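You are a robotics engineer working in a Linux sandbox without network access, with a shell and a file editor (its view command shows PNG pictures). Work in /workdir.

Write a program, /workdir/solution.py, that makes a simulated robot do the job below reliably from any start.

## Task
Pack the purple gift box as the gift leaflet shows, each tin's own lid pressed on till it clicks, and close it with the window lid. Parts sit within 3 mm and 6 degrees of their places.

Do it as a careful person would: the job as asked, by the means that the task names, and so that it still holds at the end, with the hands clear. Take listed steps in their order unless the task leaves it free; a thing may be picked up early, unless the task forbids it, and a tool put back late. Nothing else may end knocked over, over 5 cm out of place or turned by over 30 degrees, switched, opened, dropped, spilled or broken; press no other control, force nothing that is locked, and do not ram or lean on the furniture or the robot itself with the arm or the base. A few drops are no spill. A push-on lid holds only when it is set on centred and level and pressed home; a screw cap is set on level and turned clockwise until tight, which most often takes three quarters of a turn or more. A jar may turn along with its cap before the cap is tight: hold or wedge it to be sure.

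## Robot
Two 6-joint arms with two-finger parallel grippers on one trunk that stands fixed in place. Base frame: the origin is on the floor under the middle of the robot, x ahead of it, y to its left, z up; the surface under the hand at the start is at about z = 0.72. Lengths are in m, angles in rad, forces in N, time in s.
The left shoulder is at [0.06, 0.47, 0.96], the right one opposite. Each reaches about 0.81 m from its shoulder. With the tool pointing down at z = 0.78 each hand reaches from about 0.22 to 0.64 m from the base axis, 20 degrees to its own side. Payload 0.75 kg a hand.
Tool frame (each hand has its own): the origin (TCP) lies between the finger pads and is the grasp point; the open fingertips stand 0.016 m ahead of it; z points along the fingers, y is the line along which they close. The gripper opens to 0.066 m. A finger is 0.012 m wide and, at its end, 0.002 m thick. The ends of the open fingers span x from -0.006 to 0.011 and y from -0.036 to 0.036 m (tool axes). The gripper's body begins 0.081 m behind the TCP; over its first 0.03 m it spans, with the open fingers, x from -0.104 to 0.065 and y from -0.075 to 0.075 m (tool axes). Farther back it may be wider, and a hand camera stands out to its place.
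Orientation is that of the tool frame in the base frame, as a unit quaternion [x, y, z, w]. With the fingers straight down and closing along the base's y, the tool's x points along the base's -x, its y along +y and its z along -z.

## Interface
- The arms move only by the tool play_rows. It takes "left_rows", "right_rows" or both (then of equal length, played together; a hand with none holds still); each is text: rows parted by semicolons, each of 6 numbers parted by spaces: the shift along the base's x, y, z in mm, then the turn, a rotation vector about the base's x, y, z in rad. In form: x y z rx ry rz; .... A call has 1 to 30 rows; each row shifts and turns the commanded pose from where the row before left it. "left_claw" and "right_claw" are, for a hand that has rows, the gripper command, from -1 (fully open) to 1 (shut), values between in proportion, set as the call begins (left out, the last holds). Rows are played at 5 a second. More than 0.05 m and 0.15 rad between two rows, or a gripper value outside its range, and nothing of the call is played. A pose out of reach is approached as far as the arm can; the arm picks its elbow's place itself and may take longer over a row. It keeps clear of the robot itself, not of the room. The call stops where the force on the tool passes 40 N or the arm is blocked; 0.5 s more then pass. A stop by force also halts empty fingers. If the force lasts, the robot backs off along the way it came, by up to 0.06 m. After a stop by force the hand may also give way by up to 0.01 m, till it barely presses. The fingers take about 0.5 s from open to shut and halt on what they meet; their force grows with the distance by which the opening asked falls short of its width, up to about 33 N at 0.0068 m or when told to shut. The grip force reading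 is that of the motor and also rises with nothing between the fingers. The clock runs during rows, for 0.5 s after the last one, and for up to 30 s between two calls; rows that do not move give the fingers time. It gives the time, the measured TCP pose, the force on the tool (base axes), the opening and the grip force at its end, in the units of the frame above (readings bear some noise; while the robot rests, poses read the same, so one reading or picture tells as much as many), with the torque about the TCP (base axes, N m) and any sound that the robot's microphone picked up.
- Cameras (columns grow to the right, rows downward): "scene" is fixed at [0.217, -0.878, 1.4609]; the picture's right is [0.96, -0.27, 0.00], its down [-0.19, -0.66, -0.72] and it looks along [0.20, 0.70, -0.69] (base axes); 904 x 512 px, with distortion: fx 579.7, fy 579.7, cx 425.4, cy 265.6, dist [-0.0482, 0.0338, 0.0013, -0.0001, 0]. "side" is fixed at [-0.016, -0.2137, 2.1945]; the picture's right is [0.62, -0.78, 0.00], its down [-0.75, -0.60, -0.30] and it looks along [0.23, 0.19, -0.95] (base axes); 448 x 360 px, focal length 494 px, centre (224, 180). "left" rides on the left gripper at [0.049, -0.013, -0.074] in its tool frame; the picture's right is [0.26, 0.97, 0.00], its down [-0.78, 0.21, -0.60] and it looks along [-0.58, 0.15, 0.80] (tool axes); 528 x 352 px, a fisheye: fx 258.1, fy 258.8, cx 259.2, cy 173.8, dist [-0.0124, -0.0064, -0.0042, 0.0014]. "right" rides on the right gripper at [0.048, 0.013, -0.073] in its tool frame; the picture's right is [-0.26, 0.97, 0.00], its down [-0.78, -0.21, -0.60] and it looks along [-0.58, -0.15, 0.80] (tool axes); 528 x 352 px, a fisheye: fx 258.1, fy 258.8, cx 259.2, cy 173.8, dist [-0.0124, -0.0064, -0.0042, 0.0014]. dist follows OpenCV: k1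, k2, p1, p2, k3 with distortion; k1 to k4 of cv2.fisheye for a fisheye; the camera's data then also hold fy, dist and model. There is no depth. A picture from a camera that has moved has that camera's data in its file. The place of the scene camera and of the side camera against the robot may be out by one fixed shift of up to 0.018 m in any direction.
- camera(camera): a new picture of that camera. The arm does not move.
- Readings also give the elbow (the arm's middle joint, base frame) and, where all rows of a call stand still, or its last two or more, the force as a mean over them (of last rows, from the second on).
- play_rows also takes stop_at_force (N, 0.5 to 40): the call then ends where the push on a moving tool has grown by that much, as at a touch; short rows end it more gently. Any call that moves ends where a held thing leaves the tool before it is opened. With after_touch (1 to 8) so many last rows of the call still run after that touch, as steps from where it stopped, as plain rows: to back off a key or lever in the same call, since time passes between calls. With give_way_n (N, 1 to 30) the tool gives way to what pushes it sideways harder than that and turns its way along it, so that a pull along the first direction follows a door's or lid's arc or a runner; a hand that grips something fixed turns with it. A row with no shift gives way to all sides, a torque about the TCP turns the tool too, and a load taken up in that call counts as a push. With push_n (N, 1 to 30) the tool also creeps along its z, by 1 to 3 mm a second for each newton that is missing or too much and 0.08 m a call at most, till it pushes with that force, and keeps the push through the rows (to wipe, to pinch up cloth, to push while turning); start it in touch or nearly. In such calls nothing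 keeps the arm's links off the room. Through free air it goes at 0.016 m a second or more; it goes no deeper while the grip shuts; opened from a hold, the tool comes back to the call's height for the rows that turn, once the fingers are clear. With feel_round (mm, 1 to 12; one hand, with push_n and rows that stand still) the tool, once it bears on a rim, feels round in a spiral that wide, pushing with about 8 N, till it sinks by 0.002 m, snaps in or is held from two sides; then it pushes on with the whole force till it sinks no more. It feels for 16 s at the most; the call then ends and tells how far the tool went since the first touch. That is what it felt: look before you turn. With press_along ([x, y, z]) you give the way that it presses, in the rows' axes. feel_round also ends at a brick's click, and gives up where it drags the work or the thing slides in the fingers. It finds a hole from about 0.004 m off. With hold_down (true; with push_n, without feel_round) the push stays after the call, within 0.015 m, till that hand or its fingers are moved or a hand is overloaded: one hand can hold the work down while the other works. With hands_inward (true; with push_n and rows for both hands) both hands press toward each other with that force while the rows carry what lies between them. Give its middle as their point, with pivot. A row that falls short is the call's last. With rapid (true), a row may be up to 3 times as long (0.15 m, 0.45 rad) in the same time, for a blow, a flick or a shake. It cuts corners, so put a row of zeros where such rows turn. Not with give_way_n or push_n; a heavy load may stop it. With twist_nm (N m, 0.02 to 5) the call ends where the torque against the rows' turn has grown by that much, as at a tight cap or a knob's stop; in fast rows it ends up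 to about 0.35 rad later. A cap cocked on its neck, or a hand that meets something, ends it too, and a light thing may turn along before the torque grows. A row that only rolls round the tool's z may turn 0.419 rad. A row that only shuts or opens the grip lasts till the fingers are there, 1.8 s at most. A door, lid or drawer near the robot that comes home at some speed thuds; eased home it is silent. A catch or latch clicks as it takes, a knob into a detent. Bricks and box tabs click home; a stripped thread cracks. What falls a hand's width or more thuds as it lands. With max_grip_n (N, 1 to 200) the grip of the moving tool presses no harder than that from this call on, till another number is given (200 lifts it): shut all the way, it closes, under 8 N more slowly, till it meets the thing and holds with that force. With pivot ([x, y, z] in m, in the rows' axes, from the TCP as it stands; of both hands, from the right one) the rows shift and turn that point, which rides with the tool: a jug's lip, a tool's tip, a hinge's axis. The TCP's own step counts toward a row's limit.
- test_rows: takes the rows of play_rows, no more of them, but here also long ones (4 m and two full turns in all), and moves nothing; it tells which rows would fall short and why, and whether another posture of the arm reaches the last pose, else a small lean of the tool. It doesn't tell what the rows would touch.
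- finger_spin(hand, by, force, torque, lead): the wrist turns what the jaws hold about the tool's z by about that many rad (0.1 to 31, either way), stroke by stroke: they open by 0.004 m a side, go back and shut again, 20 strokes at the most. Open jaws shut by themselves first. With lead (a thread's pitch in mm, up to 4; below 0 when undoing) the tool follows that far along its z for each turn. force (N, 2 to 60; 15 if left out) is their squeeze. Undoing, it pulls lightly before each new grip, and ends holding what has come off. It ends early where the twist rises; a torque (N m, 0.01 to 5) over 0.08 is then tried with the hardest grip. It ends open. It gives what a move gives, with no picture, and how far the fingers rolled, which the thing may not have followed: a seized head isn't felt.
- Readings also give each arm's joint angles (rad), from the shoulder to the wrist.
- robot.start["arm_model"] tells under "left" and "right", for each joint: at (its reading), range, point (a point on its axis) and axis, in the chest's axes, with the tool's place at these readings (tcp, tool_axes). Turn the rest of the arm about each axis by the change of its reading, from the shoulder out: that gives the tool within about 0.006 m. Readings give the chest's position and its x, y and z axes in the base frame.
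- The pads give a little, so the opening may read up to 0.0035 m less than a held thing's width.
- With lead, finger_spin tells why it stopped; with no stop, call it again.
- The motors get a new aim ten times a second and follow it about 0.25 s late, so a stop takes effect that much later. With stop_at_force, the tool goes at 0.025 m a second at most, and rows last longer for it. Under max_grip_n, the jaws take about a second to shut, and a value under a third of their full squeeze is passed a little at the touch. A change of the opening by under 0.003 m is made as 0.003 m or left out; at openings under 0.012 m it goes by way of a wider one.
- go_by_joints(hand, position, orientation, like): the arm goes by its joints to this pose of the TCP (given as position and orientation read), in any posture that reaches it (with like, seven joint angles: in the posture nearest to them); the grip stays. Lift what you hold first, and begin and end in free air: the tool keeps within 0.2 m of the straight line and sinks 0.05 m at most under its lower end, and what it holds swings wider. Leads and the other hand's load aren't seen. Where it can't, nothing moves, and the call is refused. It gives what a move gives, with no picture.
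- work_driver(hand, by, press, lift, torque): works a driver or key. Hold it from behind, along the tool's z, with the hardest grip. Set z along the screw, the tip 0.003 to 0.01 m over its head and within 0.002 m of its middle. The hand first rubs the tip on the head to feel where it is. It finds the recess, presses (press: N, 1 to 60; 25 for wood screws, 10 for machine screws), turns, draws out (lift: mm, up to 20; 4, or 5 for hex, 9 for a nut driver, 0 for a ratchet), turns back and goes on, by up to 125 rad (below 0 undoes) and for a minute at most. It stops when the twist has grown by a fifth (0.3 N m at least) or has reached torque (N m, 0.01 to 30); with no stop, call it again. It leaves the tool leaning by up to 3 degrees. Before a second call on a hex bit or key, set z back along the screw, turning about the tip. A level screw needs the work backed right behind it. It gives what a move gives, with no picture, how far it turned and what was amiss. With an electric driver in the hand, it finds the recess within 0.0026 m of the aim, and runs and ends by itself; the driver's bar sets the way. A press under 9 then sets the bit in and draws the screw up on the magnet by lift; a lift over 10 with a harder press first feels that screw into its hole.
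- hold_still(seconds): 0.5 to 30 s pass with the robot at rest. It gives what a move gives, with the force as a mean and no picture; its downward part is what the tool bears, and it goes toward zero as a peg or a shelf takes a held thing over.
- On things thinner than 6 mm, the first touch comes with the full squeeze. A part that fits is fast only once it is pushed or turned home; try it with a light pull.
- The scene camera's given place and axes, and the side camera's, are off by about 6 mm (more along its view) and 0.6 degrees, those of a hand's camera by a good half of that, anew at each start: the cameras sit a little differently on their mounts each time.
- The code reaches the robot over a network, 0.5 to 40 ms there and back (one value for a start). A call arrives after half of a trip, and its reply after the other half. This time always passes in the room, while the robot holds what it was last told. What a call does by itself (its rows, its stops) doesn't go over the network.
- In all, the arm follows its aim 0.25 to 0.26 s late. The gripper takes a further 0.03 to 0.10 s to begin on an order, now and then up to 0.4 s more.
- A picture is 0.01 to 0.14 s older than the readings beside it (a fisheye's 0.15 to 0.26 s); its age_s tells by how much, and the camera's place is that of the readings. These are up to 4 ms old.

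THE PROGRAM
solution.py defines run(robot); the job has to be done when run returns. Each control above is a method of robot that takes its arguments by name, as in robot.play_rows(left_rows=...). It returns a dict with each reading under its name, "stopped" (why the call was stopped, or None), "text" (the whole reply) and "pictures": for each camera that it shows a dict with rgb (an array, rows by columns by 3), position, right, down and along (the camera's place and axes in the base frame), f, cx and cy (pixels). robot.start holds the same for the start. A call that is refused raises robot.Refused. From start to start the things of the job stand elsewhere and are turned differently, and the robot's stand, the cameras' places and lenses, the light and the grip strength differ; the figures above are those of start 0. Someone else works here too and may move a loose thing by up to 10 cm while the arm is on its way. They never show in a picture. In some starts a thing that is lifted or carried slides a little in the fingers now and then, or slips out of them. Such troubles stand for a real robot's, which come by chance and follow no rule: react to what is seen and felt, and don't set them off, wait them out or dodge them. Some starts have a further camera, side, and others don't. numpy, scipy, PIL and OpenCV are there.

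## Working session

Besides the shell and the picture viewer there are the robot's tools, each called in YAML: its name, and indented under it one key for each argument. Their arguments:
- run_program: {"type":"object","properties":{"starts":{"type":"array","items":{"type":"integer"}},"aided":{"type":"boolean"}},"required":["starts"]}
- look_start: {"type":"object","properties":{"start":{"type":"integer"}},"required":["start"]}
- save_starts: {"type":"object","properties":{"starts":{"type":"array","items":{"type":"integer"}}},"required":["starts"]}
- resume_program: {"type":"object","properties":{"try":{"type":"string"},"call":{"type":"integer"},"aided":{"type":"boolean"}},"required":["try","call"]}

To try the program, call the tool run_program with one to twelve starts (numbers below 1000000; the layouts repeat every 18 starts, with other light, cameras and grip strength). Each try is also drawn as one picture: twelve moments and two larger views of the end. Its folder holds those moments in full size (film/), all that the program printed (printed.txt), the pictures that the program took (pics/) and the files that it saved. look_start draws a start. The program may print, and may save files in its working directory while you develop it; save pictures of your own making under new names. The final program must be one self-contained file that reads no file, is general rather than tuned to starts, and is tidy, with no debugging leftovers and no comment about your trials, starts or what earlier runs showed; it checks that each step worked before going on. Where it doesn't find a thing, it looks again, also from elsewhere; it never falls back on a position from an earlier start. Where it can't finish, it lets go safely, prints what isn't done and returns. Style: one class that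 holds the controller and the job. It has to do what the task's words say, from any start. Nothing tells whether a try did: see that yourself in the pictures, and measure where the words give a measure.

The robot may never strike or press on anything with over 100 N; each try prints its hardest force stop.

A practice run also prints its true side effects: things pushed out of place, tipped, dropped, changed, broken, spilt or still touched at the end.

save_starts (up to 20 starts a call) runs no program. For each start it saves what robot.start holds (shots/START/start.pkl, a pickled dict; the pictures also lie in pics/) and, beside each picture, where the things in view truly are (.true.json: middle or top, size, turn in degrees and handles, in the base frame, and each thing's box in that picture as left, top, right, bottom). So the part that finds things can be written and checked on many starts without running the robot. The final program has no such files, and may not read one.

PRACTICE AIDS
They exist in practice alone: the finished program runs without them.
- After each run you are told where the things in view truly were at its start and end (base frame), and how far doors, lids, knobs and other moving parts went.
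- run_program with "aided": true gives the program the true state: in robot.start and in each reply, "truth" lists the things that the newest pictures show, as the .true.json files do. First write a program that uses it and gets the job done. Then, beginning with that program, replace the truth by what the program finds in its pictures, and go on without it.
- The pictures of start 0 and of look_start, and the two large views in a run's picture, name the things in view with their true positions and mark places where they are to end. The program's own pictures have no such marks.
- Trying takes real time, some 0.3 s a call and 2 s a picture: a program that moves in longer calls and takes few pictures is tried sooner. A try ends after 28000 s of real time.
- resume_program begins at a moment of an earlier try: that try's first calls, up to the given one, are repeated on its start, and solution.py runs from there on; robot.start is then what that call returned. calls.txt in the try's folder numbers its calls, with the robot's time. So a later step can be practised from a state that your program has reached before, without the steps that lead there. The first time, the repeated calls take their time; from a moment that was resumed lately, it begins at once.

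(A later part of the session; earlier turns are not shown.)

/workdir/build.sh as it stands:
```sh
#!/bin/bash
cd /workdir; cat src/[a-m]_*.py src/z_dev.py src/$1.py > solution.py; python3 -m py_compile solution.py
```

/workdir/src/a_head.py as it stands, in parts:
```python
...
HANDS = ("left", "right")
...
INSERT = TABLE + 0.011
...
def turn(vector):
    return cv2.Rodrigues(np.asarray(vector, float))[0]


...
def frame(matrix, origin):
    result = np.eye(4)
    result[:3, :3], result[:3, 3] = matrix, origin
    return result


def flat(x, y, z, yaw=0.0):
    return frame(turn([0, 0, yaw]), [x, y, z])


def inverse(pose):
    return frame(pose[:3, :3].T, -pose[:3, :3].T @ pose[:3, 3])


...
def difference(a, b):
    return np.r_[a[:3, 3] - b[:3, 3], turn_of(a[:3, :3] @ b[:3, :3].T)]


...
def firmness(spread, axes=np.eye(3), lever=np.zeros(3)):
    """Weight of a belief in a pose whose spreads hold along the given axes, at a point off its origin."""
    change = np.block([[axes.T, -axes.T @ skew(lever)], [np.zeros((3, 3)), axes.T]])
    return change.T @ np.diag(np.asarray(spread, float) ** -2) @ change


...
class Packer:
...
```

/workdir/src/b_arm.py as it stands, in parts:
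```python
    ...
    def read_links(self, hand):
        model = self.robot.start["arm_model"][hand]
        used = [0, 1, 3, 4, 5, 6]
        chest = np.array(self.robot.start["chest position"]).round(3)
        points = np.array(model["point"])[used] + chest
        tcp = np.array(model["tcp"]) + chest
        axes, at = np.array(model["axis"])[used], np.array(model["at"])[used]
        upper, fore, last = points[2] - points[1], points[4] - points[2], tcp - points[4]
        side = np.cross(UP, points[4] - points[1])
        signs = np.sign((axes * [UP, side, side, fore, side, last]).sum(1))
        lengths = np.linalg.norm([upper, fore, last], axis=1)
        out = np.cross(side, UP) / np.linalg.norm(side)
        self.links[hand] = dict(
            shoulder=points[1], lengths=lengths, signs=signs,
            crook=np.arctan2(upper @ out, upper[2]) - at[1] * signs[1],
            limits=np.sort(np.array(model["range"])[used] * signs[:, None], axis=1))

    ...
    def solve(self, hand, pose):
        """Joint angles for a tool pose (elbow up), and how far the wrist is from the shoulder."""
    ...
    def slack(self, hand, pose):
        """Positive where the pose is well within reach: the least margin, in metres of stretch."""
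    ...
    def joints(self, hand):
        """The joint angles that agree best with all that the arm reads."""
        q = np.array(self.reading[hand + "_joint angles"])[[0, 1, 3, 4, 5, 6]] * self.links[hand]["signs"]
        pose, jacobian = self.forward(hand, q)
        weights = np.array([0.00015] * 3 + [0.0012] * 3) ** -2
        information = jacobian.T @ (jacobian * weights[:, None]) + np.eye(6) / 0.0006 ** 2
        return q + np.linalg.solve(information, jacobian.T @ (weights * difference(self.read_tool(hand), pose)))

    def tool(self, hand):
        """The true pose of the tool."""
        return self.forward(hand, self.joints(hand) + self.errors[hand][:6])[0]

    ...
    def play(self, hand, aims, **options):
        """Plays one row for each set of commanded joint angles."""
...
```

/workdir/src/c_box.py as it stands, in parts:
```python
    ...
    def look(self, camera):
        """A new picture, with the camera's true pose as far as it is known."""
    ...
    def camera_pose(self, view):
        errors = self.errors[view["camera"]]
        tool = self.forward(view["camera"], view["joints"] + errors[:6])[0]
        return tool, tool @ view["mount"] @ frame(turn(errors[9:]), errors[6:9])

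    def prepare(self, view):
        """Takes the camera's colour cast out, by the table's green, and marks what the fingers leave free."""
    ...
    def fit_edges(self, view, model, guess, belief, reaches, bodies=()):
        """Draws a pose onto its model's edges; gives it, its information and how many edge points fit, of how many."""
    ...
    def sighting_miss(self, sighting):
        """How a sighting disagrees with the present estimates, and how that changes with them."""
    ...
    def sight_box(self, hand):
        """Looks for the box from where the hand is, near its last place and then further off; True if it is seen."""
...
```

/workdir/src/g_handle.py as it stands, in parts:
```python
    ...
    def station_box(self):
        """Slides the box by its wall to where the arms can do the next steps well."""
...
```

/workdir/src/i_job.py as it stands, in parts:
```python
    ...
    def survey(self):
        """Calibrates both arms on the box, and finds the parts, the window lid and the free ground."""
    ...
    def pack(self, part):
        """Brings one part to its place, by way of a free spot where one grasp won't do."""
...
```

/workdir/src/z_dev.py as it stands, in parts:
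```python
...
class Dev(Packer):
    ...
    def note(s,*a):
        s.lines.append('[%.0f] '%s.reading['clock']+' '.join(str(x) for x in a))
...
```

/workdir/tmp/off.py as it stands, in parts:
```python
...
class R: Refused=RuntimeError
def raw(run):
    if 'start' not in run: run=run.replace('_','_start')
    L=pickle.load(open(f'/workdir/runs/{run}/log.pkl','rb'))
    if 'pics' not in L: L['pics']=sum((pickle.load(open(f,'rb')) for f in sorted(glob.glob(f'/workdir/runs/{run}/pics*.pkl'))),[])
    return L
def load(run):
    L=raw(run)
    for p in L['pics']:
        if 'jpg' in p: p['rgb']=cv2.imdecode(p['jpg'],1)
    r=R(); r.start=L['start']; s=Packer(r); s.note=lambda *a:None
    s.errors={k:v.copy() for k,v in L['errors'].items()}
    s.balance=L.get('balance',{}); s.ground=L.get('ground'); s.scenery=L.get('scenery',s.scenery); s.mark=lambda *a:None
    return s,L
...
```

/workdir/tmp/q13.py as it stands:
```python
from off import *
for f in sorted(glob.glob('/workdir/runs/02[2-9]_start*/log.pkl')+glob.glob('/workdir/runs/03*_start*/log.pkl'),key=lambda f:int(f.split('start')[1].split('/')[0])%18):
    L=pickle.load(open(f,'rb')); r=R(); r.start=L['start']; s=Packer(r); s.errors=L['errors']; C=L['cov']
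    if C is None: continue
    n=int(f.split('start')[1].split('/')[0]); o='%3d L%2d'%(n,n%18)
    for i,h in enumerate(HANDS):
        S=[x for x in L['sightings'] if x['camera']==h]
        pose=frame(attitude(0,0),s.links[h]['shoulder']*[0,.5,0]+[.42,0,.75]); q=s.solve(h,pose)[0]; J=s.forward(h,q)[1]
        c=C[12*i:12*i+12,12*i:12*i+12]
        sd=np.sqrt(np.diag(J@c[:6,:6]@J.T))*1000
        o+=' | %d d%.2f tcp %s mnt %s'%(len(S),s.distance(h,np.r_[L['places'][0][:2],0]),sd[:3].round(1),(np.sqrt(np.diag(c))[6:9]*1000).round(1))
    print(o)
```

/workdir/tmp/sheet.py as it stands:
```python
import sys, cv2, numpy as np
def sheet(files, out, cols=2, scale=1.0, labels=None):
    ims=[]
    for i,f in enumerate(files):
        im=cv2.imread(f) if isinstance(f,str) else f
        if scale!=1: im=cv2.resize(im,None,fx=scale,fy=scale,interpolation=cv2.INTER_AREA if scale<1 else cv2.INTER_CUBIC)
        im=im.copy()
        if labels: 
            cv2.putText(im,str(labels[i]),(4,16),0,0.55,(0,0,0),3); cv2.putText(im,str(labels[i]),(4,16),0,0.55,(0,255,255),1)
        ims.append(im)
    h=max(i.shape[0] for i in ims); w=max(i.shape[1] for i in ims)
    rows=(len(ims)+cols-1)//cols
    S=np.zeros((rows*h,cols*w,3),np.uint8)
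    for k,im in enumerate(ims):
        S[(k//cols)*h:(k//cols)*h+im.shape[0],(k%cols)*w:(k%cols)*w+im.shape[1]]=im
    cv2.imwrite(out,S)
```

```bash
cd /workdir && cat > src/xs.py <<'E'
def job(s):
    s.survey()
    try:
        for part in s.parts[:3]: s.pack(part)
    except RuntimeError as e: print(e)
E
./build.sh xs
```

```text
(no output)
```

run_program:
  starts: [142]
  aided: true

```text
start 142: the program ran to its end; ended at 287 s after 193 calls; force stops 0; side effects: none; picture: runs/028_start142/film.png
truly, at the start (base frame, m): purple gift box middle [0.597, -0.106, 0.73], turned 164.0 degrees; gold gift candle middle [0.572, -0.461, 0.745], turned 172.0 degrees; black gift candle middle [0.488, -0.484, 0.745], turned 98.0 degrees; silver gift candle middle [0.676, -0.459, 0.745], turned -93.0 degrees; red tea light cup middle [0.422, 0.302, 0.734], turned 0.0 degrees; tea light refill middle [0.491, 0.302, 0.74], turned 0.0 degrees; red tea light cup middle [0.39, 0.226, 0.733], turned 68.0 degrees; tea light refill middle [0.491, 0.231, 0.74], turned 0.0 degrees; red tea light cup middle [0.422, 0.16, 0.734], turned 0.0 degrees; tea light refill middle [0.491, 0.16, 0.74], turned 0.0 degrees; red tea light cup middle [0.422, 0.089, 0.734], turned 0.0 degrees; tea light refill middle [0.491, 0.089, 0.74], turned 0.0 degrees; pink wax melt middle [0.568, -0.266, 0.735], turned -13.0 degrees; green wax melt middle [0.508, -0.279, 0.735], turned -3.0 degrees; orange wax melt middle [0.706, -0.274, 0.735], turned -88.0 degrees; blue match tube middle [0.443, -0.316, 0.747], turned 121.0 degrees
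truly, at the end (base frame, m): purple gift box middle [0.458, -0.038, 0.73], turned 179.0 degrees; gold gift candle middle [0.572, -0.461, 0.745], turned 172.0 degrees; black gift candle middle [0.488, -0.484, 0.745], turned 98.0 degrees; silver gift candle middle [0.676, -0.459, 0.745], turned -93.0 degrees; red tea light cup middle [0.422, 0.301, 0.734], turned 0.0 degrees; tea light refill middle [0.491, 0.301, 0.74], turned 0.0 degrees; red tea light cup middle [0.433, -0.026, 0.733], turned -78.0 degrees; tea light refill middle [0.491, 0.23, 0.74], turned 0.0 degrees; red tea light cup middle [0.484, -0.027, 0.733], turned -47.0 degrees; tea light refill middle [0.491, 0.159, 0.74], turned 0.0 degrees; red tea light cup middle [0.535, -0.027, 0.733], turned -14.0 degrees; tea light refill middle [0.491, 0.088, 0.74], turned 0.0 degrees; pink wax melt middle [0.568, -0.266, 0.735], turned -13.0 degrees; green wax melt middle [0.508, -0.279, 0.735], turned -3.0 degrees; orange wax melt middle [0.706, -0.274, 0.735], turned -88.0 degrees; blue match tube middle [0.443, -0.316, 0.747], turned 121.0 degrees
```

```bash
cd /workdir && grep -n 'sight\|surprise\|seen\|width\|at grasp\|held\|plan\|  box' runs/028_start142/log.txt | grep -v ' pic ' | cut -c1-150 | sed -n '1,75p'; cd tmp; python3 - <<'E'
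from off import *
for r in ('028_142','023_124'):
    try: L=raw(r)
    except: L=raw('024_124')
    print({h:(e*1000).round(0) for h,e in L['errors'].items()}, np.array(L['places'])*1000)
E
```

```text
6:[8] sight right 0.045 428 445 [ -5.9  23.3   1.2  35.6   8.6 -24. ]
9:[16] sight right 0.045 468 471 [ 5.3 -1.6  1.7 -6.6  3.9  6.1]
10:[16] surprise 5
12:[21] sight right 0.045 465 481 [-1.1  2.5  1.   1.8 -1.6 -2.4]
13:[21] surprise 4
15:[26] sight right 0.045 365 367 [ 0.8 -0.2  1.   2.5 -2.3  2.9]
16:[26] surprise 4
18:[30] sight right 0.045 456 477 [ 0.3 -0.7  0.3  0.2  1.2 -2.3]
19:[30] surprise 4
21:[33] sight right 0.045 395 431 [-2.2 -2.6 -3.4 -4.4  7.6 -1.1]
22:[33] surprise 117
24:[36] sight right 0.045 421 439 [ 0.9  1.7  0.9  3.  -2.5  3.5]
25:[36] surprise 8
27:[39] sight right 0.045 408 429 [ 0.3  0.9  0.   0.7 -0.5 -0.3]
28:[39] surprise 2
30:[44] sight right 0.045 453 469 [-0.5  2.2  0.9  0.3  1.7  0.7]
31:[44] surprise 10
33:[46] sight right 0.045 453 454 [-0.2 -0.7  0.2 -3.6  0.4 -4.5]
34:[46] surprise 7
48:[78] sight left 0.045 402 417 [ -9.4   5.6   3.6 -25.6  32.  -11.2]
49:[78] surprise 5
52:[80] sight left 0.045 410 419 [ 0.5  3.4 -1.7  1.6  1.8  0.9]
53:[80] surprise 5
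55:[82] sight left 0.045 392 419 [-3.3 -0.2 -4.8  3.2  8.5 -8.1]
56:[82] surprise 37
58:[84] sight left 0.045 399 411 [-1.5  1.6 -1.   2.3  0.8 -1.8]
59:[84] surprise 12
61:[86] sight left 0.045 403 425 [-1.3  1.2 -0.9  5.4 -2.7 -2.3]
62:[86] surprise 9
99:[134]   box 115 115 [-1.  -0.5 -1.4 -0.6 -0.1 -0.1]
103:[154] sight right 0.045 441 461 [ 2.2  0.7 -0.  -2.3  0.1 -0.9]
106:[154] plan red cup 0.56 right yaw 0.99 lean 0.42 None [0.56]
108:[160] seen [-0.2 -0.4  0.3  1.  -1.1 -0. ] foot 6.3 tilt 0.00 score 0.66
109:[163] at grasp [0.2 2.1 0.9 2.9 0.1 0.4] [-11.8, -18.2, 3.1]
110:[166] width 39.6
112:[166]   held [ 0.5 -0.4  0.6  0.4 -6.5 -0.2]
115:[170]   held [-0.3  0.3  0.5 -1.2 -0.   0.4]
116:[170]   box 93 142 [-1.  -0.1 -0.7  0.3  0.5 -1.2]
123:[177]   held [  1.6  -0.3  -1.4   9.4 139.   -5.1]
127:[182]   held [ -0.2   0.2   0.3  -4.9 -20.2   2.7]
128:[182]   box 82 138 [-3.2 -2.  -1.1 -0.3  1.3 -5.7]
136:[189]   held [  -2.3   -0.4    1.6    1.  -141.9   -0.5]
140:[194]   held [ 0.5  0.3 -1.1 -3.5 17.7  1.7]
141:[194]   box 103 152 [ 5.3  2.6 -0.1  1.1 -0.3  8.8]
150:[205]   held [ 1.2  0.  -0.9  1.5 78.3 -0.7]
153:[208]   box 117 185 [-3.5  0.1  0.3  0.8 -0.2  8.7]
155:[212]   box 112 168 [-0.8 -1.  -0.3 -2.5  1.1  5.8]
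157:[212] plan red cup 0.49 left yaw -0.11 lean 0.42 None [0.49]
159:[223] seen [ 1.6 -2.8 -0.1 -0.4 -0.3  0. ] foot 5.9 tilt 0.00 score 0.72
160:[226] at grasp [ 0.6  0.2  1.4 -2.1  0.7  2.1] [-4.7, 4.9, 4.2]
161:[228] width 39.5
163:[228]   held [-0.5  0.3  0.4 -3.4 -3.3  1.6]
166:[233]   held [-0.  -0.2  0.1  2.  -5.3 -1. ]
167:[233]   box 187 228 [ 0.  -0.8  0.1 -0.8 -2.4 -6.4]
175:[242]   held [ 0.2  0.4  0.  -0.4  2.   0.3]
178:[246]   box 200 248 [-0.5  1.2  0.4  0.3 -1.2 -0.3]
180:[249]   box 186 261 [-0.3  0.7  0.1 -0.2  2.5 -0.3]
182:[249] plan red cup 0.38 left yaw 1.56 lean 0.30 None [0.38]
184:[254] seen [-0.4 -3.1 -0.4 -7.1 -5.5 -0. ] foot 4.2 tilt 0.23 score 0.70
185:[257] at grasp [ 0.7 -1.2  0.1  0.2  1.9 -2.3] [-6.0, 5.5, 4.6]
186:[260] width 39.2
188:[260]   held [ 0.7  0.3  0.4  1.3  0.6 -0.4]
191:[267]   held [-0.5  0.   0.5  1.2 -0.9 -0.3]
192:[267]   box 241 273 [ 0.6 -2.2  0.9 -0.8 -3.2 -0.4]
202:[279]   held [ 0.3  0.1 -0.5  1.7 -4.7 -0.6]
205:[283]   box 252 295 [-1.6  0.4  1.4 -0.3 -1.9 11.5]
207:[286]   box 235 311 [ 0.2  0.5  0.9 -1.7  4.5  3.3]
{'left': array([-19.,  14., -13.,  38., -14., -32.,  -2.,   2.,   2.,   2.,   9.,   6.]), 'right': array([  6.,   7.,  -8., -39.,  13.,   7.,  -1.,   3.,   0.,  -1.,   1.,   1.])} [[ 598.17 -109.25 2863.09]
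 [ 597.53 -110.21 2861.61]]
{'left': array([-17.,  11.,  -8.,  38., -11., -36.,  -0.,   0.,  -6.,  -7.,   5.,   3.]), 'right': array([  9.,   7.,  -8., -38.,  14.,  11.,  -0.,  -1.,   3.,   4.,  -0.,   0.])} [[ 596.92 -108.19 2865.1 ]]
```

```bash
cd /workdir && cat > src/xs.py <<'E'
def job(s):
    plain=s.sight_box
    def twice(hand):
        v=s.look(hand); q=s.joints(hand)
        s.play(hand,[s.aim[hand]]*3)
        ok=plain(hand)
        if ok and s.ground is None:
            w=dict(s.pics[-1],rgb=cv2.imdecode(s.pics[-1]['jpg'],1)); s.prepare(w); g=w['pose']@s.sightings[-1]['seen']
            P=[s.fit_edges(u,s.box_edges,g,firmness([0.02]*3+[0.05]*3),(9,7,5,3,2,2))[0] for u in (v,w)]
            s.note('TWICE',hand,'slack %.0f'%(1000*s.slack(hand,s.tool(hand))),'dq',(s.joints(hand)-q)*1000,'dp',difference(*P)*1000)
        return ok
    s.sight_box=twice
    s.survey()
    s.station_box()
    s.survey()
    for x in s.sightings: s.note('RES',x['camera'],x['place'],'%.1f'%np.linalg.norm(s.sighting_miss(x)[0]))
E
./build.sh xs
```

```text
(no output)
```

run_program:
  starts: [142,160,151]
  aided: true

```text
start 142: the program ran to its end; ended at 342 s after 269 calls; force stops 0; side effects: none; picture: runs/029_start142/film.png
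truly, at the start (base frame, m): purple gift box middle [0.597, -0.106, 0.73], turned 164.0 degrees; gold gift candle middle [0.572, -0.461, 0.745], turned 172.0 degrees; black gift candle middle [0.488, -0.484, 0.745], turned 98.0 degrees; silver gift candle middle [0.676, -0.459, 0.745], turned -93.0 degrees; red tea light cup middle [0.422, 0.302, 0.734], turned 0.0 degrees; tea light refill middle [0.491, 0.302, 0.74], turned 0.0 degrees; red tea light cup middle [0.39, 0.226, 0.733], turned 68.0 degrees; tea light refill middle [0.491, 0.231, 0.74], turned 0.0 degrees; red tea light cup middle [0.422, 0.16, 0.734], turned 0.0 degrees; tea light refill middle [0.491, 0.16, 0.74], turned 0.0 degrees; red tea light cup middle [0.422, 0.089, 0.734], turned 0.0 degrees; tea light refill middle [0.491, 0.089, 0.74], turned 0.0 degrees; pink wax melt middle [0.568, -0.266, 0.735], turned -13.0 degrees; green wax melt middle [0.508, -0.279, 0.735], turned -3.0 degrees; orange wax melt middle [0.706, -0.274, 0.735], turned -88.0 degrees; blue match tube middle [0.443, -0.316, 0.747], turned 121.0 degrees
truly, at the end (base frame, m): purple gift box middle [0.459, -0.037, 0.73], turned 178.0 degrees; gold gift candle middle [0.572, -0.461, 0.745], turned 172.0 degrees; black gift candle middle [0.488, -0.484, 0.745], turned 98.0 degrees; silver gift candle middle [0.676, -0.459, 0.745], turned -93.0 degrees; red tea light cup middle [0.422, 0.302, 0.734], turned 0.0 degrees; tea light refill middle [0.491, 0.302, 0.74], turned 0.0 degrees; red tea light cup middle [0.39, 0.226, 0.733], turned 68.0 degrees; tea light refill middle [0.491, 0.231, 0.74], turned 0.0 degrees; red tea light cup middle [0.422, 0.16, 0.734], turned 0.0 degrees; tea light refill middle [0.491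, 0.16, 0.74], turned 0.0 degrees; red tea light cup middle [0.422, 0.089, 0.734], turned 0.0 degrees; tea light refill middle [0.491, 0.089, 0.74], turned 0.0 degrees; pink wax melt middle [0.568, -0.266, 0.735], turned -13.0 degrees; green wax melt middle [0.508, -0.279, 0.735], turned -3.0 degrees; orange wax melt middle [0.706, -0.274, 0.735], turned -88.0 degrees; blue match tube middle [0.443, -0.316, 0.747], turned 121.0 degrees

start 160: the program ran to its end; ended at 329 s after 268 calls; force stops 0; side effects: none; picture: runs/029_start160/film.png
truly, at the start (base frame, m): purple gift box middle [0.597, -0.106, 0.73], turned 164.0 degrees; gold gift candle middle [0.572, -0.461, 0.745], turned 172.0 degrees; black gift candle middle [0.488, -0.484, 0.745], turned 98.0 degrees; silver gift candle middle [0.676, -0.459, 0.745], turned -93.0 degrees; red tea light cup middle [0.422, 0.302, 0.734], turned 0.0 degrees; tea light refill middle [0.491, 0.302, 0.74], turned 0.0 degrees; red tea light cup middle [0.39, 0.226, 0.733], turned 68.0 degrees; tea light refill middle [0.491, 0.231, 0.74], turned 0.0 degrees; red tea light cup middle [0.422, 0.16, 0.734], turned 0.0 degrees; tea light refill middle [0.491, 0.16, 0.74], turned 0.0 degrees; red tea light cup middle [0.422, 0.089, 0.734], turned 0.0 degrees; tea light refill middle [0.491, 0.089, 0.74], turned 0.0 degrees; pink wax melt middle [0.568, -0.266, 0.735], turned -13.0 degrees; green wax melt middle [0.508, -0.279, 0.735], turned -3.0 degrees; orange wax melt middle [0.706, -0.274, 0.735], turned -88.0 degrees; blue match tube middle [0.443, -0.316, 0.747], turned 121.0 degrees
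truly, at the end (base frame, m): purple gift box middle [0.458, -0.039, 0.73], turned 178.0 degrees; gold gift candle middle [0.572, -0.461, 0.745], turned 172.0 degrees; black gift candle middle [0.488, -0.484, 0.745], turned 98.0 degrees; silver gift candle middle [0.676, -0.459, 0.745], turned -93.0 degrees; red tea light cup middle [0.422, 0.302, 0.734], turned 0.0 degrees; tea light refill middle [0.491, 0.302, 0.74], turned 0.0 degrees; red tea light cup middle [0.39, 0.226, 0.733], turned 68.0 degrees; tea light refill middle [0.491, 0.231, 0.74], turned 0.0 degrees; red tea light cup middle [0.422, 0.16, 0.734], turned 0.0 degrees; tea light refill middle [0.491, 0.16, 0.74], turned 0.0 degrees; red tea light cup middle [0.422, 0.089, 0.734], turned 0.0 degrees; tea light refill middle [0.491, 0.089, 0.74], turned 0.0 degrees; pink wax melt middle [0.568, -0.266, 0.735], turned -13.0 degrees; green wax melt middle [0.508, -0.279, 0.735], turned -3.0 degrees; orange wax melt middle [0.706, -0.274, 0.735], turned -88.0 degrees; blue match tube middle [0.443, -0.316, 0.747], turned 121.0 degrees

start 151: the program ran to its end; ended at 338 s after 273 calls; force stops 0; side effects: none; picture: runs/029_start151/film.png
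truly, at the start (base frame, m): purple gift box middle [0.585, -0.101, 0.73], turned -173.0 degrees; gold gift candle middle [0.569, -0.534, 0.739], turned 110.0 degrees; black gift candle middle [0.516, -0.431, 0.745], turned -91.0 degrees; silver gift candle middle [0.706, -0.468, 0.745], turned -103.0 degrees; red tea light cup middle [0.398, 0.319, 0.734], turned -70.0 degrees; tea light refill middle [0.477, 0.308, 0.74], turned 3.0 degrees; red tea light cup middle [0.412, 0.233, 0.734], turned 3.0 degrees; tea light refill middle [0.48, 0.25, 0.74], turned 32.0 degrees; red tea light cup middle [0.416, 0.162, 0.734], turned 3.0 degrees; tea light refill middle [0.485, 0.166, 0.74], turned 3.0 degrees; red tea light cup middle [0.409, 0.056, 0.733], turned 19.0 degrees; tea light refill middle [0.489, 0.095, 0.74], turned 3.0 degrees; pink wax melt middle [0.605, -0.264, 0.735], turned -1.0 degrees; green wax melt middle [0.549, -0.252, 0.735], turned 180.0 degrees; orange wax melt middle [0.718, -0.247, 0.735], turned -17.0 degrees; blue match tube middle [0.447, -0.374, 0.747], turned -22.0 degrees
truly, at the end (base frame, m): purple gift box middle [0.461, -0.072, 0.73], turned -180.0 degrees; gold gift candle middle [0.569, -0.534, 0.739], turned 110.0 degrees; black gift candle middle [0.516, -0.431, 0.745], turned -91.0 degrees; silver gift candle middle [0.706, -0.468, 0.745], turned -103.0 degrees; red tea light cup middle [0.398, 0.319, 0.734], turned -70.0 degrees; tea light refill middle [0.477, 0.308, 0.74], turned 3.0 degrees; red tea light cup middle [0.412, 0.233, 0.734], turned 3.0 degrees; tea light refill middle [0.48, 0.25, 0.74], turned 32.0 degrees; red tea light cup middle [0.416, 0.162, 0.734], turned 3.0 degrees; tea light refill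 middle [0.485, 0.166, 0.74], turned 3.0 degrees; red tea light cup middle [0.409, 0.056, 0.733], turned 19.0 degrees; tea light refill middle [0.489, 0.095, 0.74], turned 3.0 degrees; pink wax melt middle [0.605, -0.264, 0.735], turned -1.0 degrees; green wax melt middle [0.549, -0.252, 0.735], turned 180.0 degrees; orange wax melt middle [0.718, -0.247, 0.735], turned -17.0 degrees; blue match tube middle [0.447, -0.374, 0.747], turned -22.0 degrees
```

```bash
cd /workdir && python3 - <<'E'
import re,numpy as np
np.set_printoptions(precision=1,suppress=True,linewidth=200)
for n in (142,160,151):
    T=open(f'runs/029_start{n}/log.txt').read().split('\n'); o=[]
    for l in T:
        if 'TWICE' in l:
            dq,dp=[np.array(x.split(),float) for x in re.findall(r'\[([^\]]*)\]',l)[1:]]
            o.append('%s%.1f'%(l.split()[2][0],np.linalg.norm(dp[:3])))
            if np.linalg.norm(dp[:3])>1: print('  ',l[:140])
    print(n,' '.join(o))
    print(' surprise',[int(l.split()[-1]) for l in T if 'surprise' in l])
    print(' res',' '.join(l.split()[2][0]+l.split()[3]+':'+l.split()[4] for l in T if 'RES' in l))
E
cd tmp; python3 q13.py | grep 'L16\|L 7'
```

```text
   [10] TWICE right slack 52 dq [ 0.2  0.2 -0.1  0.1 -0.2  0. ] dp [ 0.1  1.  -0.6  0.4  0.3  1.9]
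   [101] TWICE left slack 17 dq [ 0.  -0.5  1.3 -0.  -0.5  0. ] dp [ 1.  -1.5  0.5 -3.9 -4.  -2.1]
   [104] TWICE left slack 35 dq [-0.   0.1  0.   0.  -0.   0. ] dp [-1.8  1.7 -2.   3.8  3.4  0.4]
   [199] TWICE right slack 42 dq [-0.2 -1.4  0.1  0.1 -2.2  0.4] dp [ 1.7  1.1  1.   2.4 -6.8  3.2]
   [214] TWICE right slack 23 dq [-0.   0.2 -0.  -0.   0.3  0.1] dp [-0.2 -0.2 -1.1 -1.   1.4 -0.1]
   [218] TWICE right slack 63 dq [0. 0. 0. 0. 0. 0.] dp [-0.6 -0.7  0.4 -3.2  2.4 -1.1]
   [223] TWICE right slack 40 dq [ 3.3  2.  -1.1 -7.2 -0.6  7. ] dp [ 2.   0.9  0.8  2.9 -8.  -3.5]
   [303] TWICE left slack 17 dq [ 0.2 -0.1 -0.2  0.1 -0.1  0.1] dp [ 0.8  0.8  0.5  5.5 -4.8 -0.8]
   [307] TWICE left slack 22 dq [-0.   0.3  0.2  0.   0.   0. ] dp [-0.4  0.2 -1.6 -0.1  2.9  1.4]
142 r1.2 r0.9 r0.8 r0.4 r0.3 r0.3 r0.6 r0.1 r0.6 r0.6 l0.2 l0.4 l1.9 l3.2 l0.4 r0.0 r0.9 r2.3 r0.5 r0.5 r1.1 r1.0 r2.3 r0.8 r0.6 l0.6 l0.5 l0.9 l0.9 l0.6 l1.0 l0.3 l1.2 l1.7 l0.2
 surprise [2, 3, 2, 3, 1, 1, 1, 2, 3, 4, 3, 5, 4, 1, 4, 7, 3, 3, 3, 1, 2, 2, 1, 3, 22, 16, 46, 23, 3, 10, 32, 17, 47]
 res r0:0.9 r0:1.6 r0:1.7 r0:2.3 r0:1.9 r0:1.0 r0:1.5 r0:1.3 r0:1.5 r0:2.0 l0:1.5 l0:2.6 l0:1.6 l0:1.7 l0:1.4 r1:1.3 r1:2.2 r1:2.7 r1:1.8 r1:2.2 r1:2.1 r1:1.7 r1:1.0 r1:2.1 r1:1.0 l1:1.9 l1:4.5 l1:4.3 l1:5.7 l1:5.0 l1:1.8 l1:2.9 l1:4.8 l1:3.6 l1:6.6
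   [9] TWICE right slack 41 dq [ 0.6  1.2 -3.1 -0.4  0.2  0.1] dp [ 2.3  2.1  0.7  2.5 -4.8  0.7]
   [20] TWICE right slack 15 dq [ 0.3  0.2  0.  -1.5 -0.1  0.1] dp [ 1.8  1.   1.1 -1.  -6.1  2.9]
   [24] TWICE right slack 40 dq [ 0.  -0.1 -0.  -0.   0.  -0. ] dp [-1.  -1.6 -1.  -5.8  0.4 -1. ]
   [38] TWICE right slack 46 dq [ 0.3 -0.4  1.3 -1.6 -0.4  0.3] dp [-1.1 -1.3 -0.4 -2.1  0.2 -1.4]
   [47] TWICE right slack 13 dq [-0.1  0.1  0.   0.8 -0.1 -0.1] dp [ 0.9  0.7  0.5  2.2  1.1 -1.9]
   [50] TWICE right slack 44 dq [ 0.2 -0.1 -0.  -1.6 -0.3  3.1] dp [-0.9 -0.7 -0.2 -2.   1.3 -5.1]
   [83] TWICE left slack -2 dq [0. 0. 0. 0. 0. 0.] dp [-0.2 -0.3 -1.  -0.1  0.7 -0.6]
   [87] TWICE left slack 23 dq [-0.  -1.6  3.4  0.2 -1.8 -1.6] dp [-0.6  1.6 -0.1  0.2  1.6  1.6]
   [93] TWICE left slack 19 dq [ 1.  -0.2  0.2 -0.1 -1.8 -0.2] dp [ 2.1 -2.   1.1 -4.6 -4.9  0.3]
   [96] TWICE left slack 19 dq [0. 0. 0. 0. 0. 0.] dp [-1.1  0.2  0.  -0.4  2.  -2.9]
   [198] TWICE right slack 54 dq [-0.  -0.1 -0.1  0.   0.1  0. ] dp [ 0.5 -0.5  1.3  3.9  1.6 -9.1]
   [202] TWICE right slack 63 dq [ 0.   0.1  0.  -0.  -0.  -0. ] dp [-0.7 -0.8 -2.4 -2.9  3.6  0.1]
   [211] TWICE right slack 18 dq [-1.   1.8 -1.8  0.2  0.3 -0.2] dp [-1.5  0.1  0.9  1.   9.5 -4.5]
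   [253] TWICE left slack 40 dq [-0.   0.1 -0.2  0.1 -0.4  0. ] dp [ 0.2 -1.  -0.6 -1.1 -0.7 -0.5]
   [269] TWICE left slack 13 dq [-0.3 -0.1 -0.1 -0.1  0.1 -0. ] dp [ 1.2  0.1  0.8  3.4 -2.8 -1.3]
   [277] TWICE left slack 60 dq [ 1.3 -0.1  0.1 -0.6 -0.1  1.9] dp [-1.7 -0.   0.2 -0.7  7.7 -0.4]
   [280] TWICE left slack 63 dq [-0.2 -0.5  3.5 -0.1 -2.3 -0. ] dp [ 0.3 -0.4  1.7 -6.3 -5.8 -3. ]
   [284] TWICE left slack 43 dq [-0.1  0.1 -0.1 -0.  -0.1 -0. ] dp [ 1.3 -1.   0.2 -1.4 -1.3 -1.8]
   [289] TWICE left slack 16 dq [-0.5  4.  -7.7  2.3  6.9  1.8] dp [ 1.2  1.9  0.1  7.4 -3.6 -1.7]
   [299] TWICE left slack 48 dq [ 0.1  0.  -0.1  0.  -0.1  0. ] dp [ 0.7  0.   0.8  0.6 -2.9 -3.2]
160 r3.2 r0.6 r2.3 r2.1 r0.4 r0.7 r1.7 r0.4 r1.2 r1.2 l1.1 l1.7 l0.8 l3.1 l1.1 r0.9 r0.9 r0.6 r0.5 r1.5 r2.6 r0.6 r1.8 r0.5 r0.6 l1.2 l0.2 l1.4 l0.8 l1.7 l1.8 l1.7 l2.2 l0.4 l1.1
 surprise [7, 3, 5, 2, 1, 4, 2, 4, 2, 5, 5, 8, 8, 5, 4, 2, 5, 5, 2, 2, 2, 1, 3, 6, 27, 44, 18, 5, 4, 11, 32, 16, 51]
 res r0:1.0 r0:2.4 r0:1.4 r0:2.7 r0:1.4 r0:1.4 r0:2.5 r0:0.7 r0:1.9 r0:1.9 l0:2.5 l0:2.5 l0:2.0 l0:2.6 l0:2.4 r1:1.3 r1:2.3 r1:2.0 r1:2.7 r1:2.3 r1:1.3 r1:1.6 r1:1.7 r1:1.3 r1:2.7 l1:1.9 l1:5.6 l1:5.2 l1:4.5 l1:1.9 l1:1.7 l1:3.3 l1:4.7 l1:3.3 l1:7.0
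   [40] TWICE right slack 59 dq [ 0.1 -1.2  2.   0.1 -0.   0. ] dp [-0.8 -0.6 -0.6 -1.4  1.4  0.4]
   [90] TWICE left slack 2 dq [0. 0. 0. 0. 0. 0.] dp [-0.6 -1.2 -0.2 -0.8 -0.1 -1.3]
   [93] TWICE left slack 26 dq [0. 0. 0. 0. 0. 0.] dp [-0.1  1.7 -0.   2.2 -0.2  1.8]
   [96] TWICE left slack 21 dq [ 0.5  5.9 -8.7 -0.6  1.8  0.2] dp [ 0.8 -1.6 -0.4 -0.1 -0.5  0.5]
   [99] TWICE left slack 43 dq [-0.1 -0.3  0.7 -0.2 -0.3  0.3] dp [-2.2 -0.5 -0.6  0.9  1.2 -9.9]
   [106] TWICE left slack 31 dq [ 0.4 -0.2 -0.1 -1.9 -0.   0.1] dp [-2.9  0.8 -0.1  2.7  5.9 -8. ]
   [217] TWICE right slack 14 dq [0. 0. 0. 0. 0. 0.] dp [-0.5 -0.2 -1.2 -2.6  2.7  1.1]
   [296] TWICE left slack 29 dq [-0.2  0.  -0.1  0.3 -0.1 -0. ] dp [ 1.1 -1.   0.3 -3.7 -2.9 -0.3]
   [300] TWICE left slack 55 dq [ 0.  -0.1  0.2  0.   0.1  0. ] dp [-0.8  1.1 -0.3  1.  -0.2 -0.1]
151 r0.9 r0.2 r0.9 r0.4 r0.6 r1.2 r0.5 r0.8 r0.8 r0.5 l1.4 l1.7 l1.8 l2.3 l0.5 l3.0 r0.4 r0.5 r0.4 r0.5 r0.9 r0.9 r1.3 r0.2 r0.9 r0.5 l0.3 l0.6 l0.7 l0.6 l0.6 l0.5 l1.5 l1.4 l0.4 l0.7
 surprise [19, 15, 6, 1, 3, 4, 6, 9, 12, 3, 2, 1, 3, 5, 4, 9, 9, 9, 6, 3, 2, 2, 8, 5, 10, 12, 2, 1, 9, 3, 12, 16, 10, 4]
 res r0:1.7 r0:3.0 r0:4.0 r0:2.7 r0:2.1 r0:2.0 r0:1.7 r0:3.0 r0:1.6 r0:3.5 l0:0.9 l0:1.4 l0:1.8 l0:1.7 l0:1.7 l0:2.8 r1:1.3 r1:3.5 r1:3.4 r1:3.5 r1:3.0 r1:1.2 r1:1.9 r1:1.5 r1:2.7 r1:1.5 l1:1.8 l1:2.8 l1:1.4 l1:1.2 l1:2.3 l1:2.1 l1:2.7 l1:3.6 l1:2.4 l1:1.8
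151 L 7 | 16 d0.78 tcp [0.4 0.3 0.3] mnt [0.4 0.2 0.3] | 20 d0.64 tcp [0.3 0.3 0.2] mnt [0.3 0.2 0.2]
124 L16 | 5 d0.79 tcp [1.  0.8 0.8] mnt [0.7 1.1 1. ] | 10 d0.65 tcp [0.5 0.7 0.3] mnt [0.4 0.3 0.3]
160 L16 | 15 d0.79 tcp [0.3 0.3 0.3] mnt [0.3 0.3 0.3] | 20 d0.65 tcp [0.2 0.3 0.2] mnt [0.3 0.2 0.2]
142 L16 | 15 d0.79 tcp [0.4 0.3 0.3] mnt [0.3 0.3 0.3] | 20 d0.65 tcp [0.3 0.3 0.2] mnt [0.3 0.2 0.2]
142 L16 | 5 d0.79 tcp [1.  0.8 0.9] mnt [0.7 1.1 1. ] | 10 d0.65 tcp [0.6 0.7 0.3] mnt [0.4 0.3 0.3]
```

```bash
cd /workdir/tmp && cat > q14.py <<'E'
from off import *
from scipy.optimize import least_squares
np.set_printoptions(precision=1)
def fk(s,h,q,x):
    link=s.links[h]
    waist=turn([x.get('bx',0),x.get('by',0),0])@turn([0,0,q[0]])@turn([x.get('w',0),0,0])
    up=waist@turn([0,q[1]+link['crook'],0])
    fore=up@turn([0,0,x.get('u',0)])@turn([0,q[2]-link['crook'],0])
    rolled=fore@turn([0,0,q[3]])
    tool=rolled@turn([x.get('r',0),0,0])@turn([0,q[4],0])@turn([x.get('t',0),0,0])@turn([0,0,q[5]])
    tcp=link['shoulder']+[0,0,x.get('z',0)]+(link['lengths'][0]+x.get('l0',0))*up[:,2]+(link['lengths'][1]+x.get('l1',0))*fore[:,2]+link['lengths'][2]*tool[:,2]
    return frame(tool,tcp)
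for run in ('029_142','029_160','029_151'):
    L=pickle.load(open('/workdir/runs/%s/log.pkl'%run.replace('_','_start'),'rb')); r=R(); r.start=L['start']; s=Packer(r)
    for h in HANDS:
        S=[x for x in L['sightings'] if x['camera']==h]
        for x in S:
            m=[m for m in L['moves'] if m[0]==h]; k=np.argmin([np.abs(a[3]-x['joints']).sum() for a in m]); x['lead']=m[k][2]-m[k][3]
            x['dir']=np.sign(m[k-1][3]-m[k-1][1])
        def res(p,names):
            X=dict(zip(names,p[18:])); out=[]
            for x in S:
                q=x['joints']+p[:6]+np.array([X.get('s%d'%j,0)*x['joints'][j]+X.get('k%d'%j,0)*x['lead'][j]*30+X.get('d%d'%j,0)*x['dir'][j]+X.get('sn%d'%j,0)*np.sin(x['joints'][j])+X.get('cs%d'%j,0)*np.cos(x['joints'][j]) for j in range(6)])
                seen=x['seen'].copy(); seen[:3,3]*=1+X.get('f',0)
                P=fk(s,h,q,X)@x['mount']@frame(turn(p[9:12]),p[6:9])@seen; a=p[12+3*x['place']:15+3*x['place']]+L['places'][x['place']]
                out.append(x['whiten']@difference(P,flat(a[0],a[1],INSERT,a[2])))
            return np.r_[np.concatenate(out),p[:12]/[0.02,0.007,0.007,0.05,0.01,0.04,0.003,0.003,0.006,0.006,0.006,0.006],p[12:18]/0.01,p[18:]/0.02]
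        def fit(names): 
            f=least_squares(res,np.r_[L['errors'][h],np.zeros(6+len(names))],args=(names,),max_nfev=3); return 2*f.cost,f.x[18:]*1000
        base=fit([])[0]
        G=[['bx','by'],['w'],['u'],['r'],['t'],['z'],['l0','l1'],['f']]+[['s%d'%j] for j in range(6)]+[['k%d'%j] for j in range(6)]+[['d%d'%j] for j in range(6)]+[['sn5','cs5']]
        F=sorted([(fit(g),g) for g in G],key=lambda a:a[0][0])[:5]
        print(run,h,len(S),'base %.0f'%base,' '.join('%s %.0f %s'%(g[0],c,v) for (c,v),g in F),flush=True)
E
timeout 570 python3 q14.py
```

```text
029_142 left 15 base 164 bx 29 [  4.9 -12.7] w 155 [5.6] r 158 [2.9] u 159 [2.6] s4 161 [2.1]
029_142 right 20 base 46 z 37 [-2.] l0 38 [0.  1.1] s1 40 [-2.1] s2 40 [1.5] k1 42 [-0.5]
029_160 left 15 base 152 bx 32 [  5.6 -12.3] d4 142 [1.2] w 145 [5.4] d3 145 [0.9] r 146 [2.7]
029_160 right 20 base 56 z 46 [-1.9] k1 47 [-0.8] d2 48 [0.6] l0 48 [0.1 1.1] d1 51 [-0.3]
029_151 left 16 base 43 bx 39 [-4.1 -1. ] w 40 [-3.1] l0 40 [1.  0.3] sn5 41 [ 0.  -1.5] f 41 [-2.3]
029_151 right 20 base 146 bx 124 [ 5.1 -1.7] w 138 [3.2] k1 138 [-0.8] d1 139 [-0.4] r 139 [-2.]
```

```bash
cd /workdir/tmp && python3 - <<'E'
t=open('q14.py').read()
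t=t[:t.index("for run in (")]
t+='''
def fitter(s,L,h,S):
    def res(p,names):
        X=dict(zip(names,p[18:])); out=[]
        for x in S:
            seen=x['seen'].copy(); seen[:3,3]*=1+X.get('f',0); seen[2,3]*=1+X.get('fz',0)
            P=fk(s,h,x['joints']+p[:6],X)@x['mount']@frame(turn(p[9:12]),p[6:9])@seen; k=min(x['place'],1); a=p[12+3*k:15+3*k]+L['places'][x['place']]
            out.append(x['whiten']@difference(P,flat(a[0],a[1],INSERT,a[2])))
        return np.r_[np.concatenate(out),p[:12]/[0.02,0.007,0.007,0.05,0.01,0.04,0.003,0.003,0.006,0.006,0.006,0.006],p[12:18]/0.01,p[18:]/0.008]
    def fit(names):
        f=least_squares(res,np.r_[L['errors'][h][:12],np.zeros(6+len(names))],args=(names,),max_nfev=3); return 2*f.cost,f.x*1000,np.sqrt(np.diag(np.linalg.inv(f.jac.T@f.jac)))*1000
    return fit
if __name__=='__main__':
  np.set_printoptions(precision=0)
  for f in sorted(glob.glob('/workdir/runs/02[2-9]_start*/log.pkl'),key=lambda f:int(f.split('start')[1].split('/')[0])%18):
    L=pickle.load(open(f,'rb')); r=R(); r.start=L['start']; s=Packer(r); n=int(f.split('start')[1].split('/')[0]); o='%3d L%2d'%(n,n%18)
    if L['cov'] is None: continue
    for h in HANDS:
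        S=[x for x in L['sightings'] if x['camera']==h]; fit=fitter(s,L,h,S); c,x,sd=fit(['bx','by'])
        o+=' | %2d %3.0f>%3.0f tilt %3.0f %3.0f sd %.0f %.0f sh %3.0f'%(len(S),fit([])[0],c,*x[18:],*sd[18:],x[1])
    print(o)
'''
open('q15.py','w').write(t)
E
timeout 570 python3 q15.py
```

```text
108 L 0 | 10  50> 48 tilt   2  -1 sd 2 2 sh   0 | 10  90> 87 tilt  -0   2 sd 2 2 sh  -3
109 L 1 | 10  77> 59 tilt   7   8 sd 2 2 sh  -1 | 10  62> 54 tilt   4   1 sd 2 2 sh   6
110 L 2 | 10  54> 44 tilt   6   5 sd 2 2 sh  -4 | 10  51> 41 tilt   5  -0 sd 2 2 sh   0
112 L 4 | 10 142>129 tilt   6   7 sd 2 2 sh  -7 | 10  43> 43 tilt   1   0 sd 2 2 sh   0
 41 L 5 | 10 137> 92 tilt  10  13 sd 2 2 sh  -6 | 10 111> 94 tilt  -1  -5 sd 2 2 sh   9
114 L 6 | 10  39> 37 tilt   0   2 sd 2 2 sh  -4 | 10 151>142 tilt  -1   4 sd 2 2 sh   2
151 L 7 | 16  43> 39 tilt  -4  -1 sd 2 2 sh   3 | 20 146>124 tilt   5  -2 sd 1 1 sh   4
 44 L 8 | 10 128>122 tilt   4   4 sd 2 2 sh  -5 | 10 163> 80 tilt  -3 -11 sd 2 2 sh  11
116 L 8 | 10 100> 97 tilt   3   1 sd 2 2 sh  -2 | 10 250>130 tilt  -6 -11 sd 2 2 sh   9
117 L 9 | 10  69> 57 tilt   5   6 sd 3 2 sh  -3 | 10  39> 36 tilt  -2  -1 sd 2 2 sh   5
135 L 9 | 10  78> 73 tilt   3   4 sd 3 2 sh   1 | 10  48> 45 tilt  -1  -1 sd 2 2 sh   5
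136 L10 | 10  81> 58 tilt   2  -5 sd 2 2 sh   2 | 10 100> 95 tilt  -4   4 sd 2 2 sh  -7
 46 L10 | 10 109> 78 tilt   7  -3 sd 2 2 sh  -6 | 10  24> 24 tilt  -1   1 sd 2 2 sh  -3
119 L11 | 10  52> 52 tilt   2   1 sd 3 3 sh   3 | 10  50> 39 tilt   3   2 sd 2 2 sh   4
137 L11 | 10  74> 72 tilt   1   4 sd 3 3 sh   5 | 10 139>124 tilt   0   6 sd 2 2 sh   0
 48 L12 | 10 120> 87 tilt   3  -7 sd 3 2 sh   8 | 10  46> 41 tilt  -1   4 sd 2 2 sh   7
138 L12 | 10  73> 39 tilt   4  -7 sd 2 2 sh   8 | 10 153>141 tilt   1   5 sd 2 2 sh   6
139 L13 | 10  76> 63 tilt   4  -2 sd 2 2 sh  -1 | 10  62> 56 tilt  -4  -0 sd 2 2 sh   4
121 L13 | 10 129>109 tilt   5  -2 sd 2 2 sh   2 | 10  76> 61 tilt  -0   6 sd 2 2 sh   2
 31 L13 | 10  66> 65 tilt   0  -1 sd 2 2 sh   4 | 10  64> 62 tilt  -2   3 sd 2 2 sh   5
140 L14 | 10  70> 64 tilt   4  -1 sd 2 2 sh   3 | 10  61> 49 tilt   2  -6 sd 2 2 sh  10
 33 L15 | 10  98> 90 tilt   6   6 sd 3 2 sh  -5 | 10 122>113 tilt  -4   0 sd 2 2 sh  -3
124 L16 |  5  26> 23 tilt   9  -3 sd 6 5 sh   5 | 10 112>104 tilt  -3   6 sd 2 2 sh  -1
160 L16 | 15 152> 35 tilt   6 -12 sd 2 2 sh  10 | 20  56> 55 tilt  -1   1 sd 1 1 sh   3
142 L16 | 15 164> 31 tilt   5 -12 sd 2 2 sh  11 | 20  46> 46 tilt  -1   0 sd 1 1 sh   4
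142 L16 |  5  63> 58 tilt  12  -4 sd 5 5 sh   9 | 10 155>143 tilt  -4   7 sd 2 2 sh  -6
 35 L17 | 10  99> 89 tilt   6   6 sd 2 2 sh  -5 | 10  68> 60 tilt  -1   5 sd 2 2 sh  -3
```

```bash
cd /workdir/tmp && python3 - <<'E'
from q15 import *
np.set_printoptions(precision=1)
L=pickle.load(open('/workdir/runs/029_start151/log.pkl','rb')); r=R(); r.start=L['start']; s=Packer(r)
S=[x for x in L['sightings'] if x['camera']=='right']; fit=fitter(s,L,'right',S)
for g in (['f'],['fz'],['z'],['r','t','u','w'],['l0','l1']):
    c,x,sd=fit(['bx','by']+g); print(g,'%.0f'%c,x[18:])
E
grep -n 'errors' ../src/[a-m]_*.py | cut -c1-170; sed -n '30,50p' off.py | cut -c1-200
```

```text
['f'] 123 [ 4.9 -1.5  1.6]
['fz'] 124 [ 5.  -1.6  1.3]
['z'] 114 [ 6.1 -2.3 -1.8]
['r', 't', 'u', 'w'] 115 [ 5.1 -1.9 -2.1  0.  -1.   1.6]
['l0', 'l1'] 116 [ 6.4 -2.6 -0.4  0.9]
../src/a_head.py:284:        self.errors = {hand: np.zeros(12) for hand in HANDS}
../src/b_arm.py:51:        return self.solve(hand, pose)[0] - self.errors[hand][:6]
../src/b_arm.py:56:        q = q - self.errors[hand][:6]
../src/b_arm.py:76:        return self.forward(hand, self.joints(hand) + self.errors[hand][:6])[0]
../src/b_arm.py:170:            pose = self.forward(hand, a + (b - a) * share + self.errors[hand][:6])[0]
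../src/c_box.py:17:        errors = self.errors[view["camera"]]
../src/c_box.py:18:        tool = self.forward(view["camera"], view["joints"] + errors[:6])[0]
../src/c_box.py:19:        return tool, tool @ view["mount"] @ frame(turn(errors[9:]), errors[6:9])
../src/c_box.py:188:        jacobian[:, first:first + 6] = self.forward(hand, sighting["joints"] + self.errors[hand][:6], pose[:3, 3])[1]
../src/c_box.py:199:            gradient = stiffness * np.r_[self.errors["left"], self.errors["right"], np.zeros(len(stiffness) - 24)]
../src/c_box.py:208:                self.errors[hand] = self.errors[hand] + step[12 * index:12 * index + 12]
        for p in uv: cv2.circle(im,tuple((p*16).astype(int)),16,col,-1,cv2.LINE_AA,4)
    else: cv2.polylines(im,[(uv*16).astype(np.int32)],closed,col,1,cv2.LINE_AA,4)

def restore(s,L,i):
    p=L['pics'][i]; s.box,s.cover=p['box'],p['cover']
    for q,(a,b) in zip(s.parts,p['parts']): q['pose'],q['seat']=a,b
    s.load=p['load'] and dict(part=p['load'][0] and [q for q in s.parts if q['name']==p['load'][0] and q['seat'] is None][0],held=p['load'][1])
    return view(s,L,i,False)
```

```bash
cd /workdir/tmp && cat > replay.py <<'E'
"""views of a tidy-build run from its pics/ folder (joints from the camera's read pose)"""
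from off import *
import json
def tidy(run,like):
    L=pickle.load(open('/workdir/runs/%s/log.pkl'%like.replace('_','_start'),'rb')); r=R(); r.start=L['start']; s=Packer(r); s.note=s.mark=lambda *a:None
    M={x['camera']:x['mount'] for x in L['sightings']}; s.balance=L['balance']
    F=sorted(glob.glob('/workdir/runs/%s/pics/*.png'%run.replace('_','_start')))
    def get(k):
        d=json.load(open(F[k][:-3]+'json')); h=F[k].split('_')[-1][:-4]
        v=dict(d,camera=h,rgb=cv2.imread(F[k])[...,::-1].copy(),opening=0.066,mount=M[h])
        P=frame(Rotation.from_matrix(np.column_stack([d['right'],d['down'],d['along']])).as_matrix(),d['position'])
        v['joints']=s.solve(h,P@inverse(M[h]))[0]; v['tool'],v['pose']=s.camera_pose(v); s.prepare(v); return v
    return s,L,get
if __name__=='__main__':
    np.set_printoptions(precision=0)
    s,L,get=tidy('027_142','029_142'); x,y,a=L['places'][0]; s.box=flat(x,y,INSERT,a); s.note=lambda *a:print(*a) if 'surp' in a[0] and int(a[0].split()[1])>20 else 0
    for k in [7]+list(range(9,18))+[30]+list(range(32,36)):
        v=get(k); s.look=lambda h:v; ok=s.sight_box(v['camera'])
        if not ok: print(k,'no')
    print({h:e*1000 for h,e in s.errors.items()},len(s.places)); print({h:e*1000 for h,e in L['errors'].items()})
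    v=get(57); a=v['tool']; s.errors['left'][:12]=L['errors']['left'][:12]; s.errors['left'][12:]=0; print(difference(a,get(57)['tool'])*1000)
E
python3 replay.py
```

```text
surprise 22
surprise 35
surprise 55
{'left': array([-17.,  19.,   1.,  38., -24., -34.,  -2.,   6.,  -4.,  -3.,   7.,   5.]), 'right': array([  9.,   8., -10., -39.,  14.,   5.,  -1.,   2.,   0.,  -2.,   1.,   1.])} 1
{'left': array([-16.,   7.,  -3.,  37., -12., -28.,  -1.,   0.,   2.,  -1.,   6.,   4.]), 'right': array([  9.,   5.,  -7., -38.,  13.,  12.,  -0.,   2.,   1.,  -1.,   0.,   1.])}
[-2.  0. -6. -1.  8. -1.]
```

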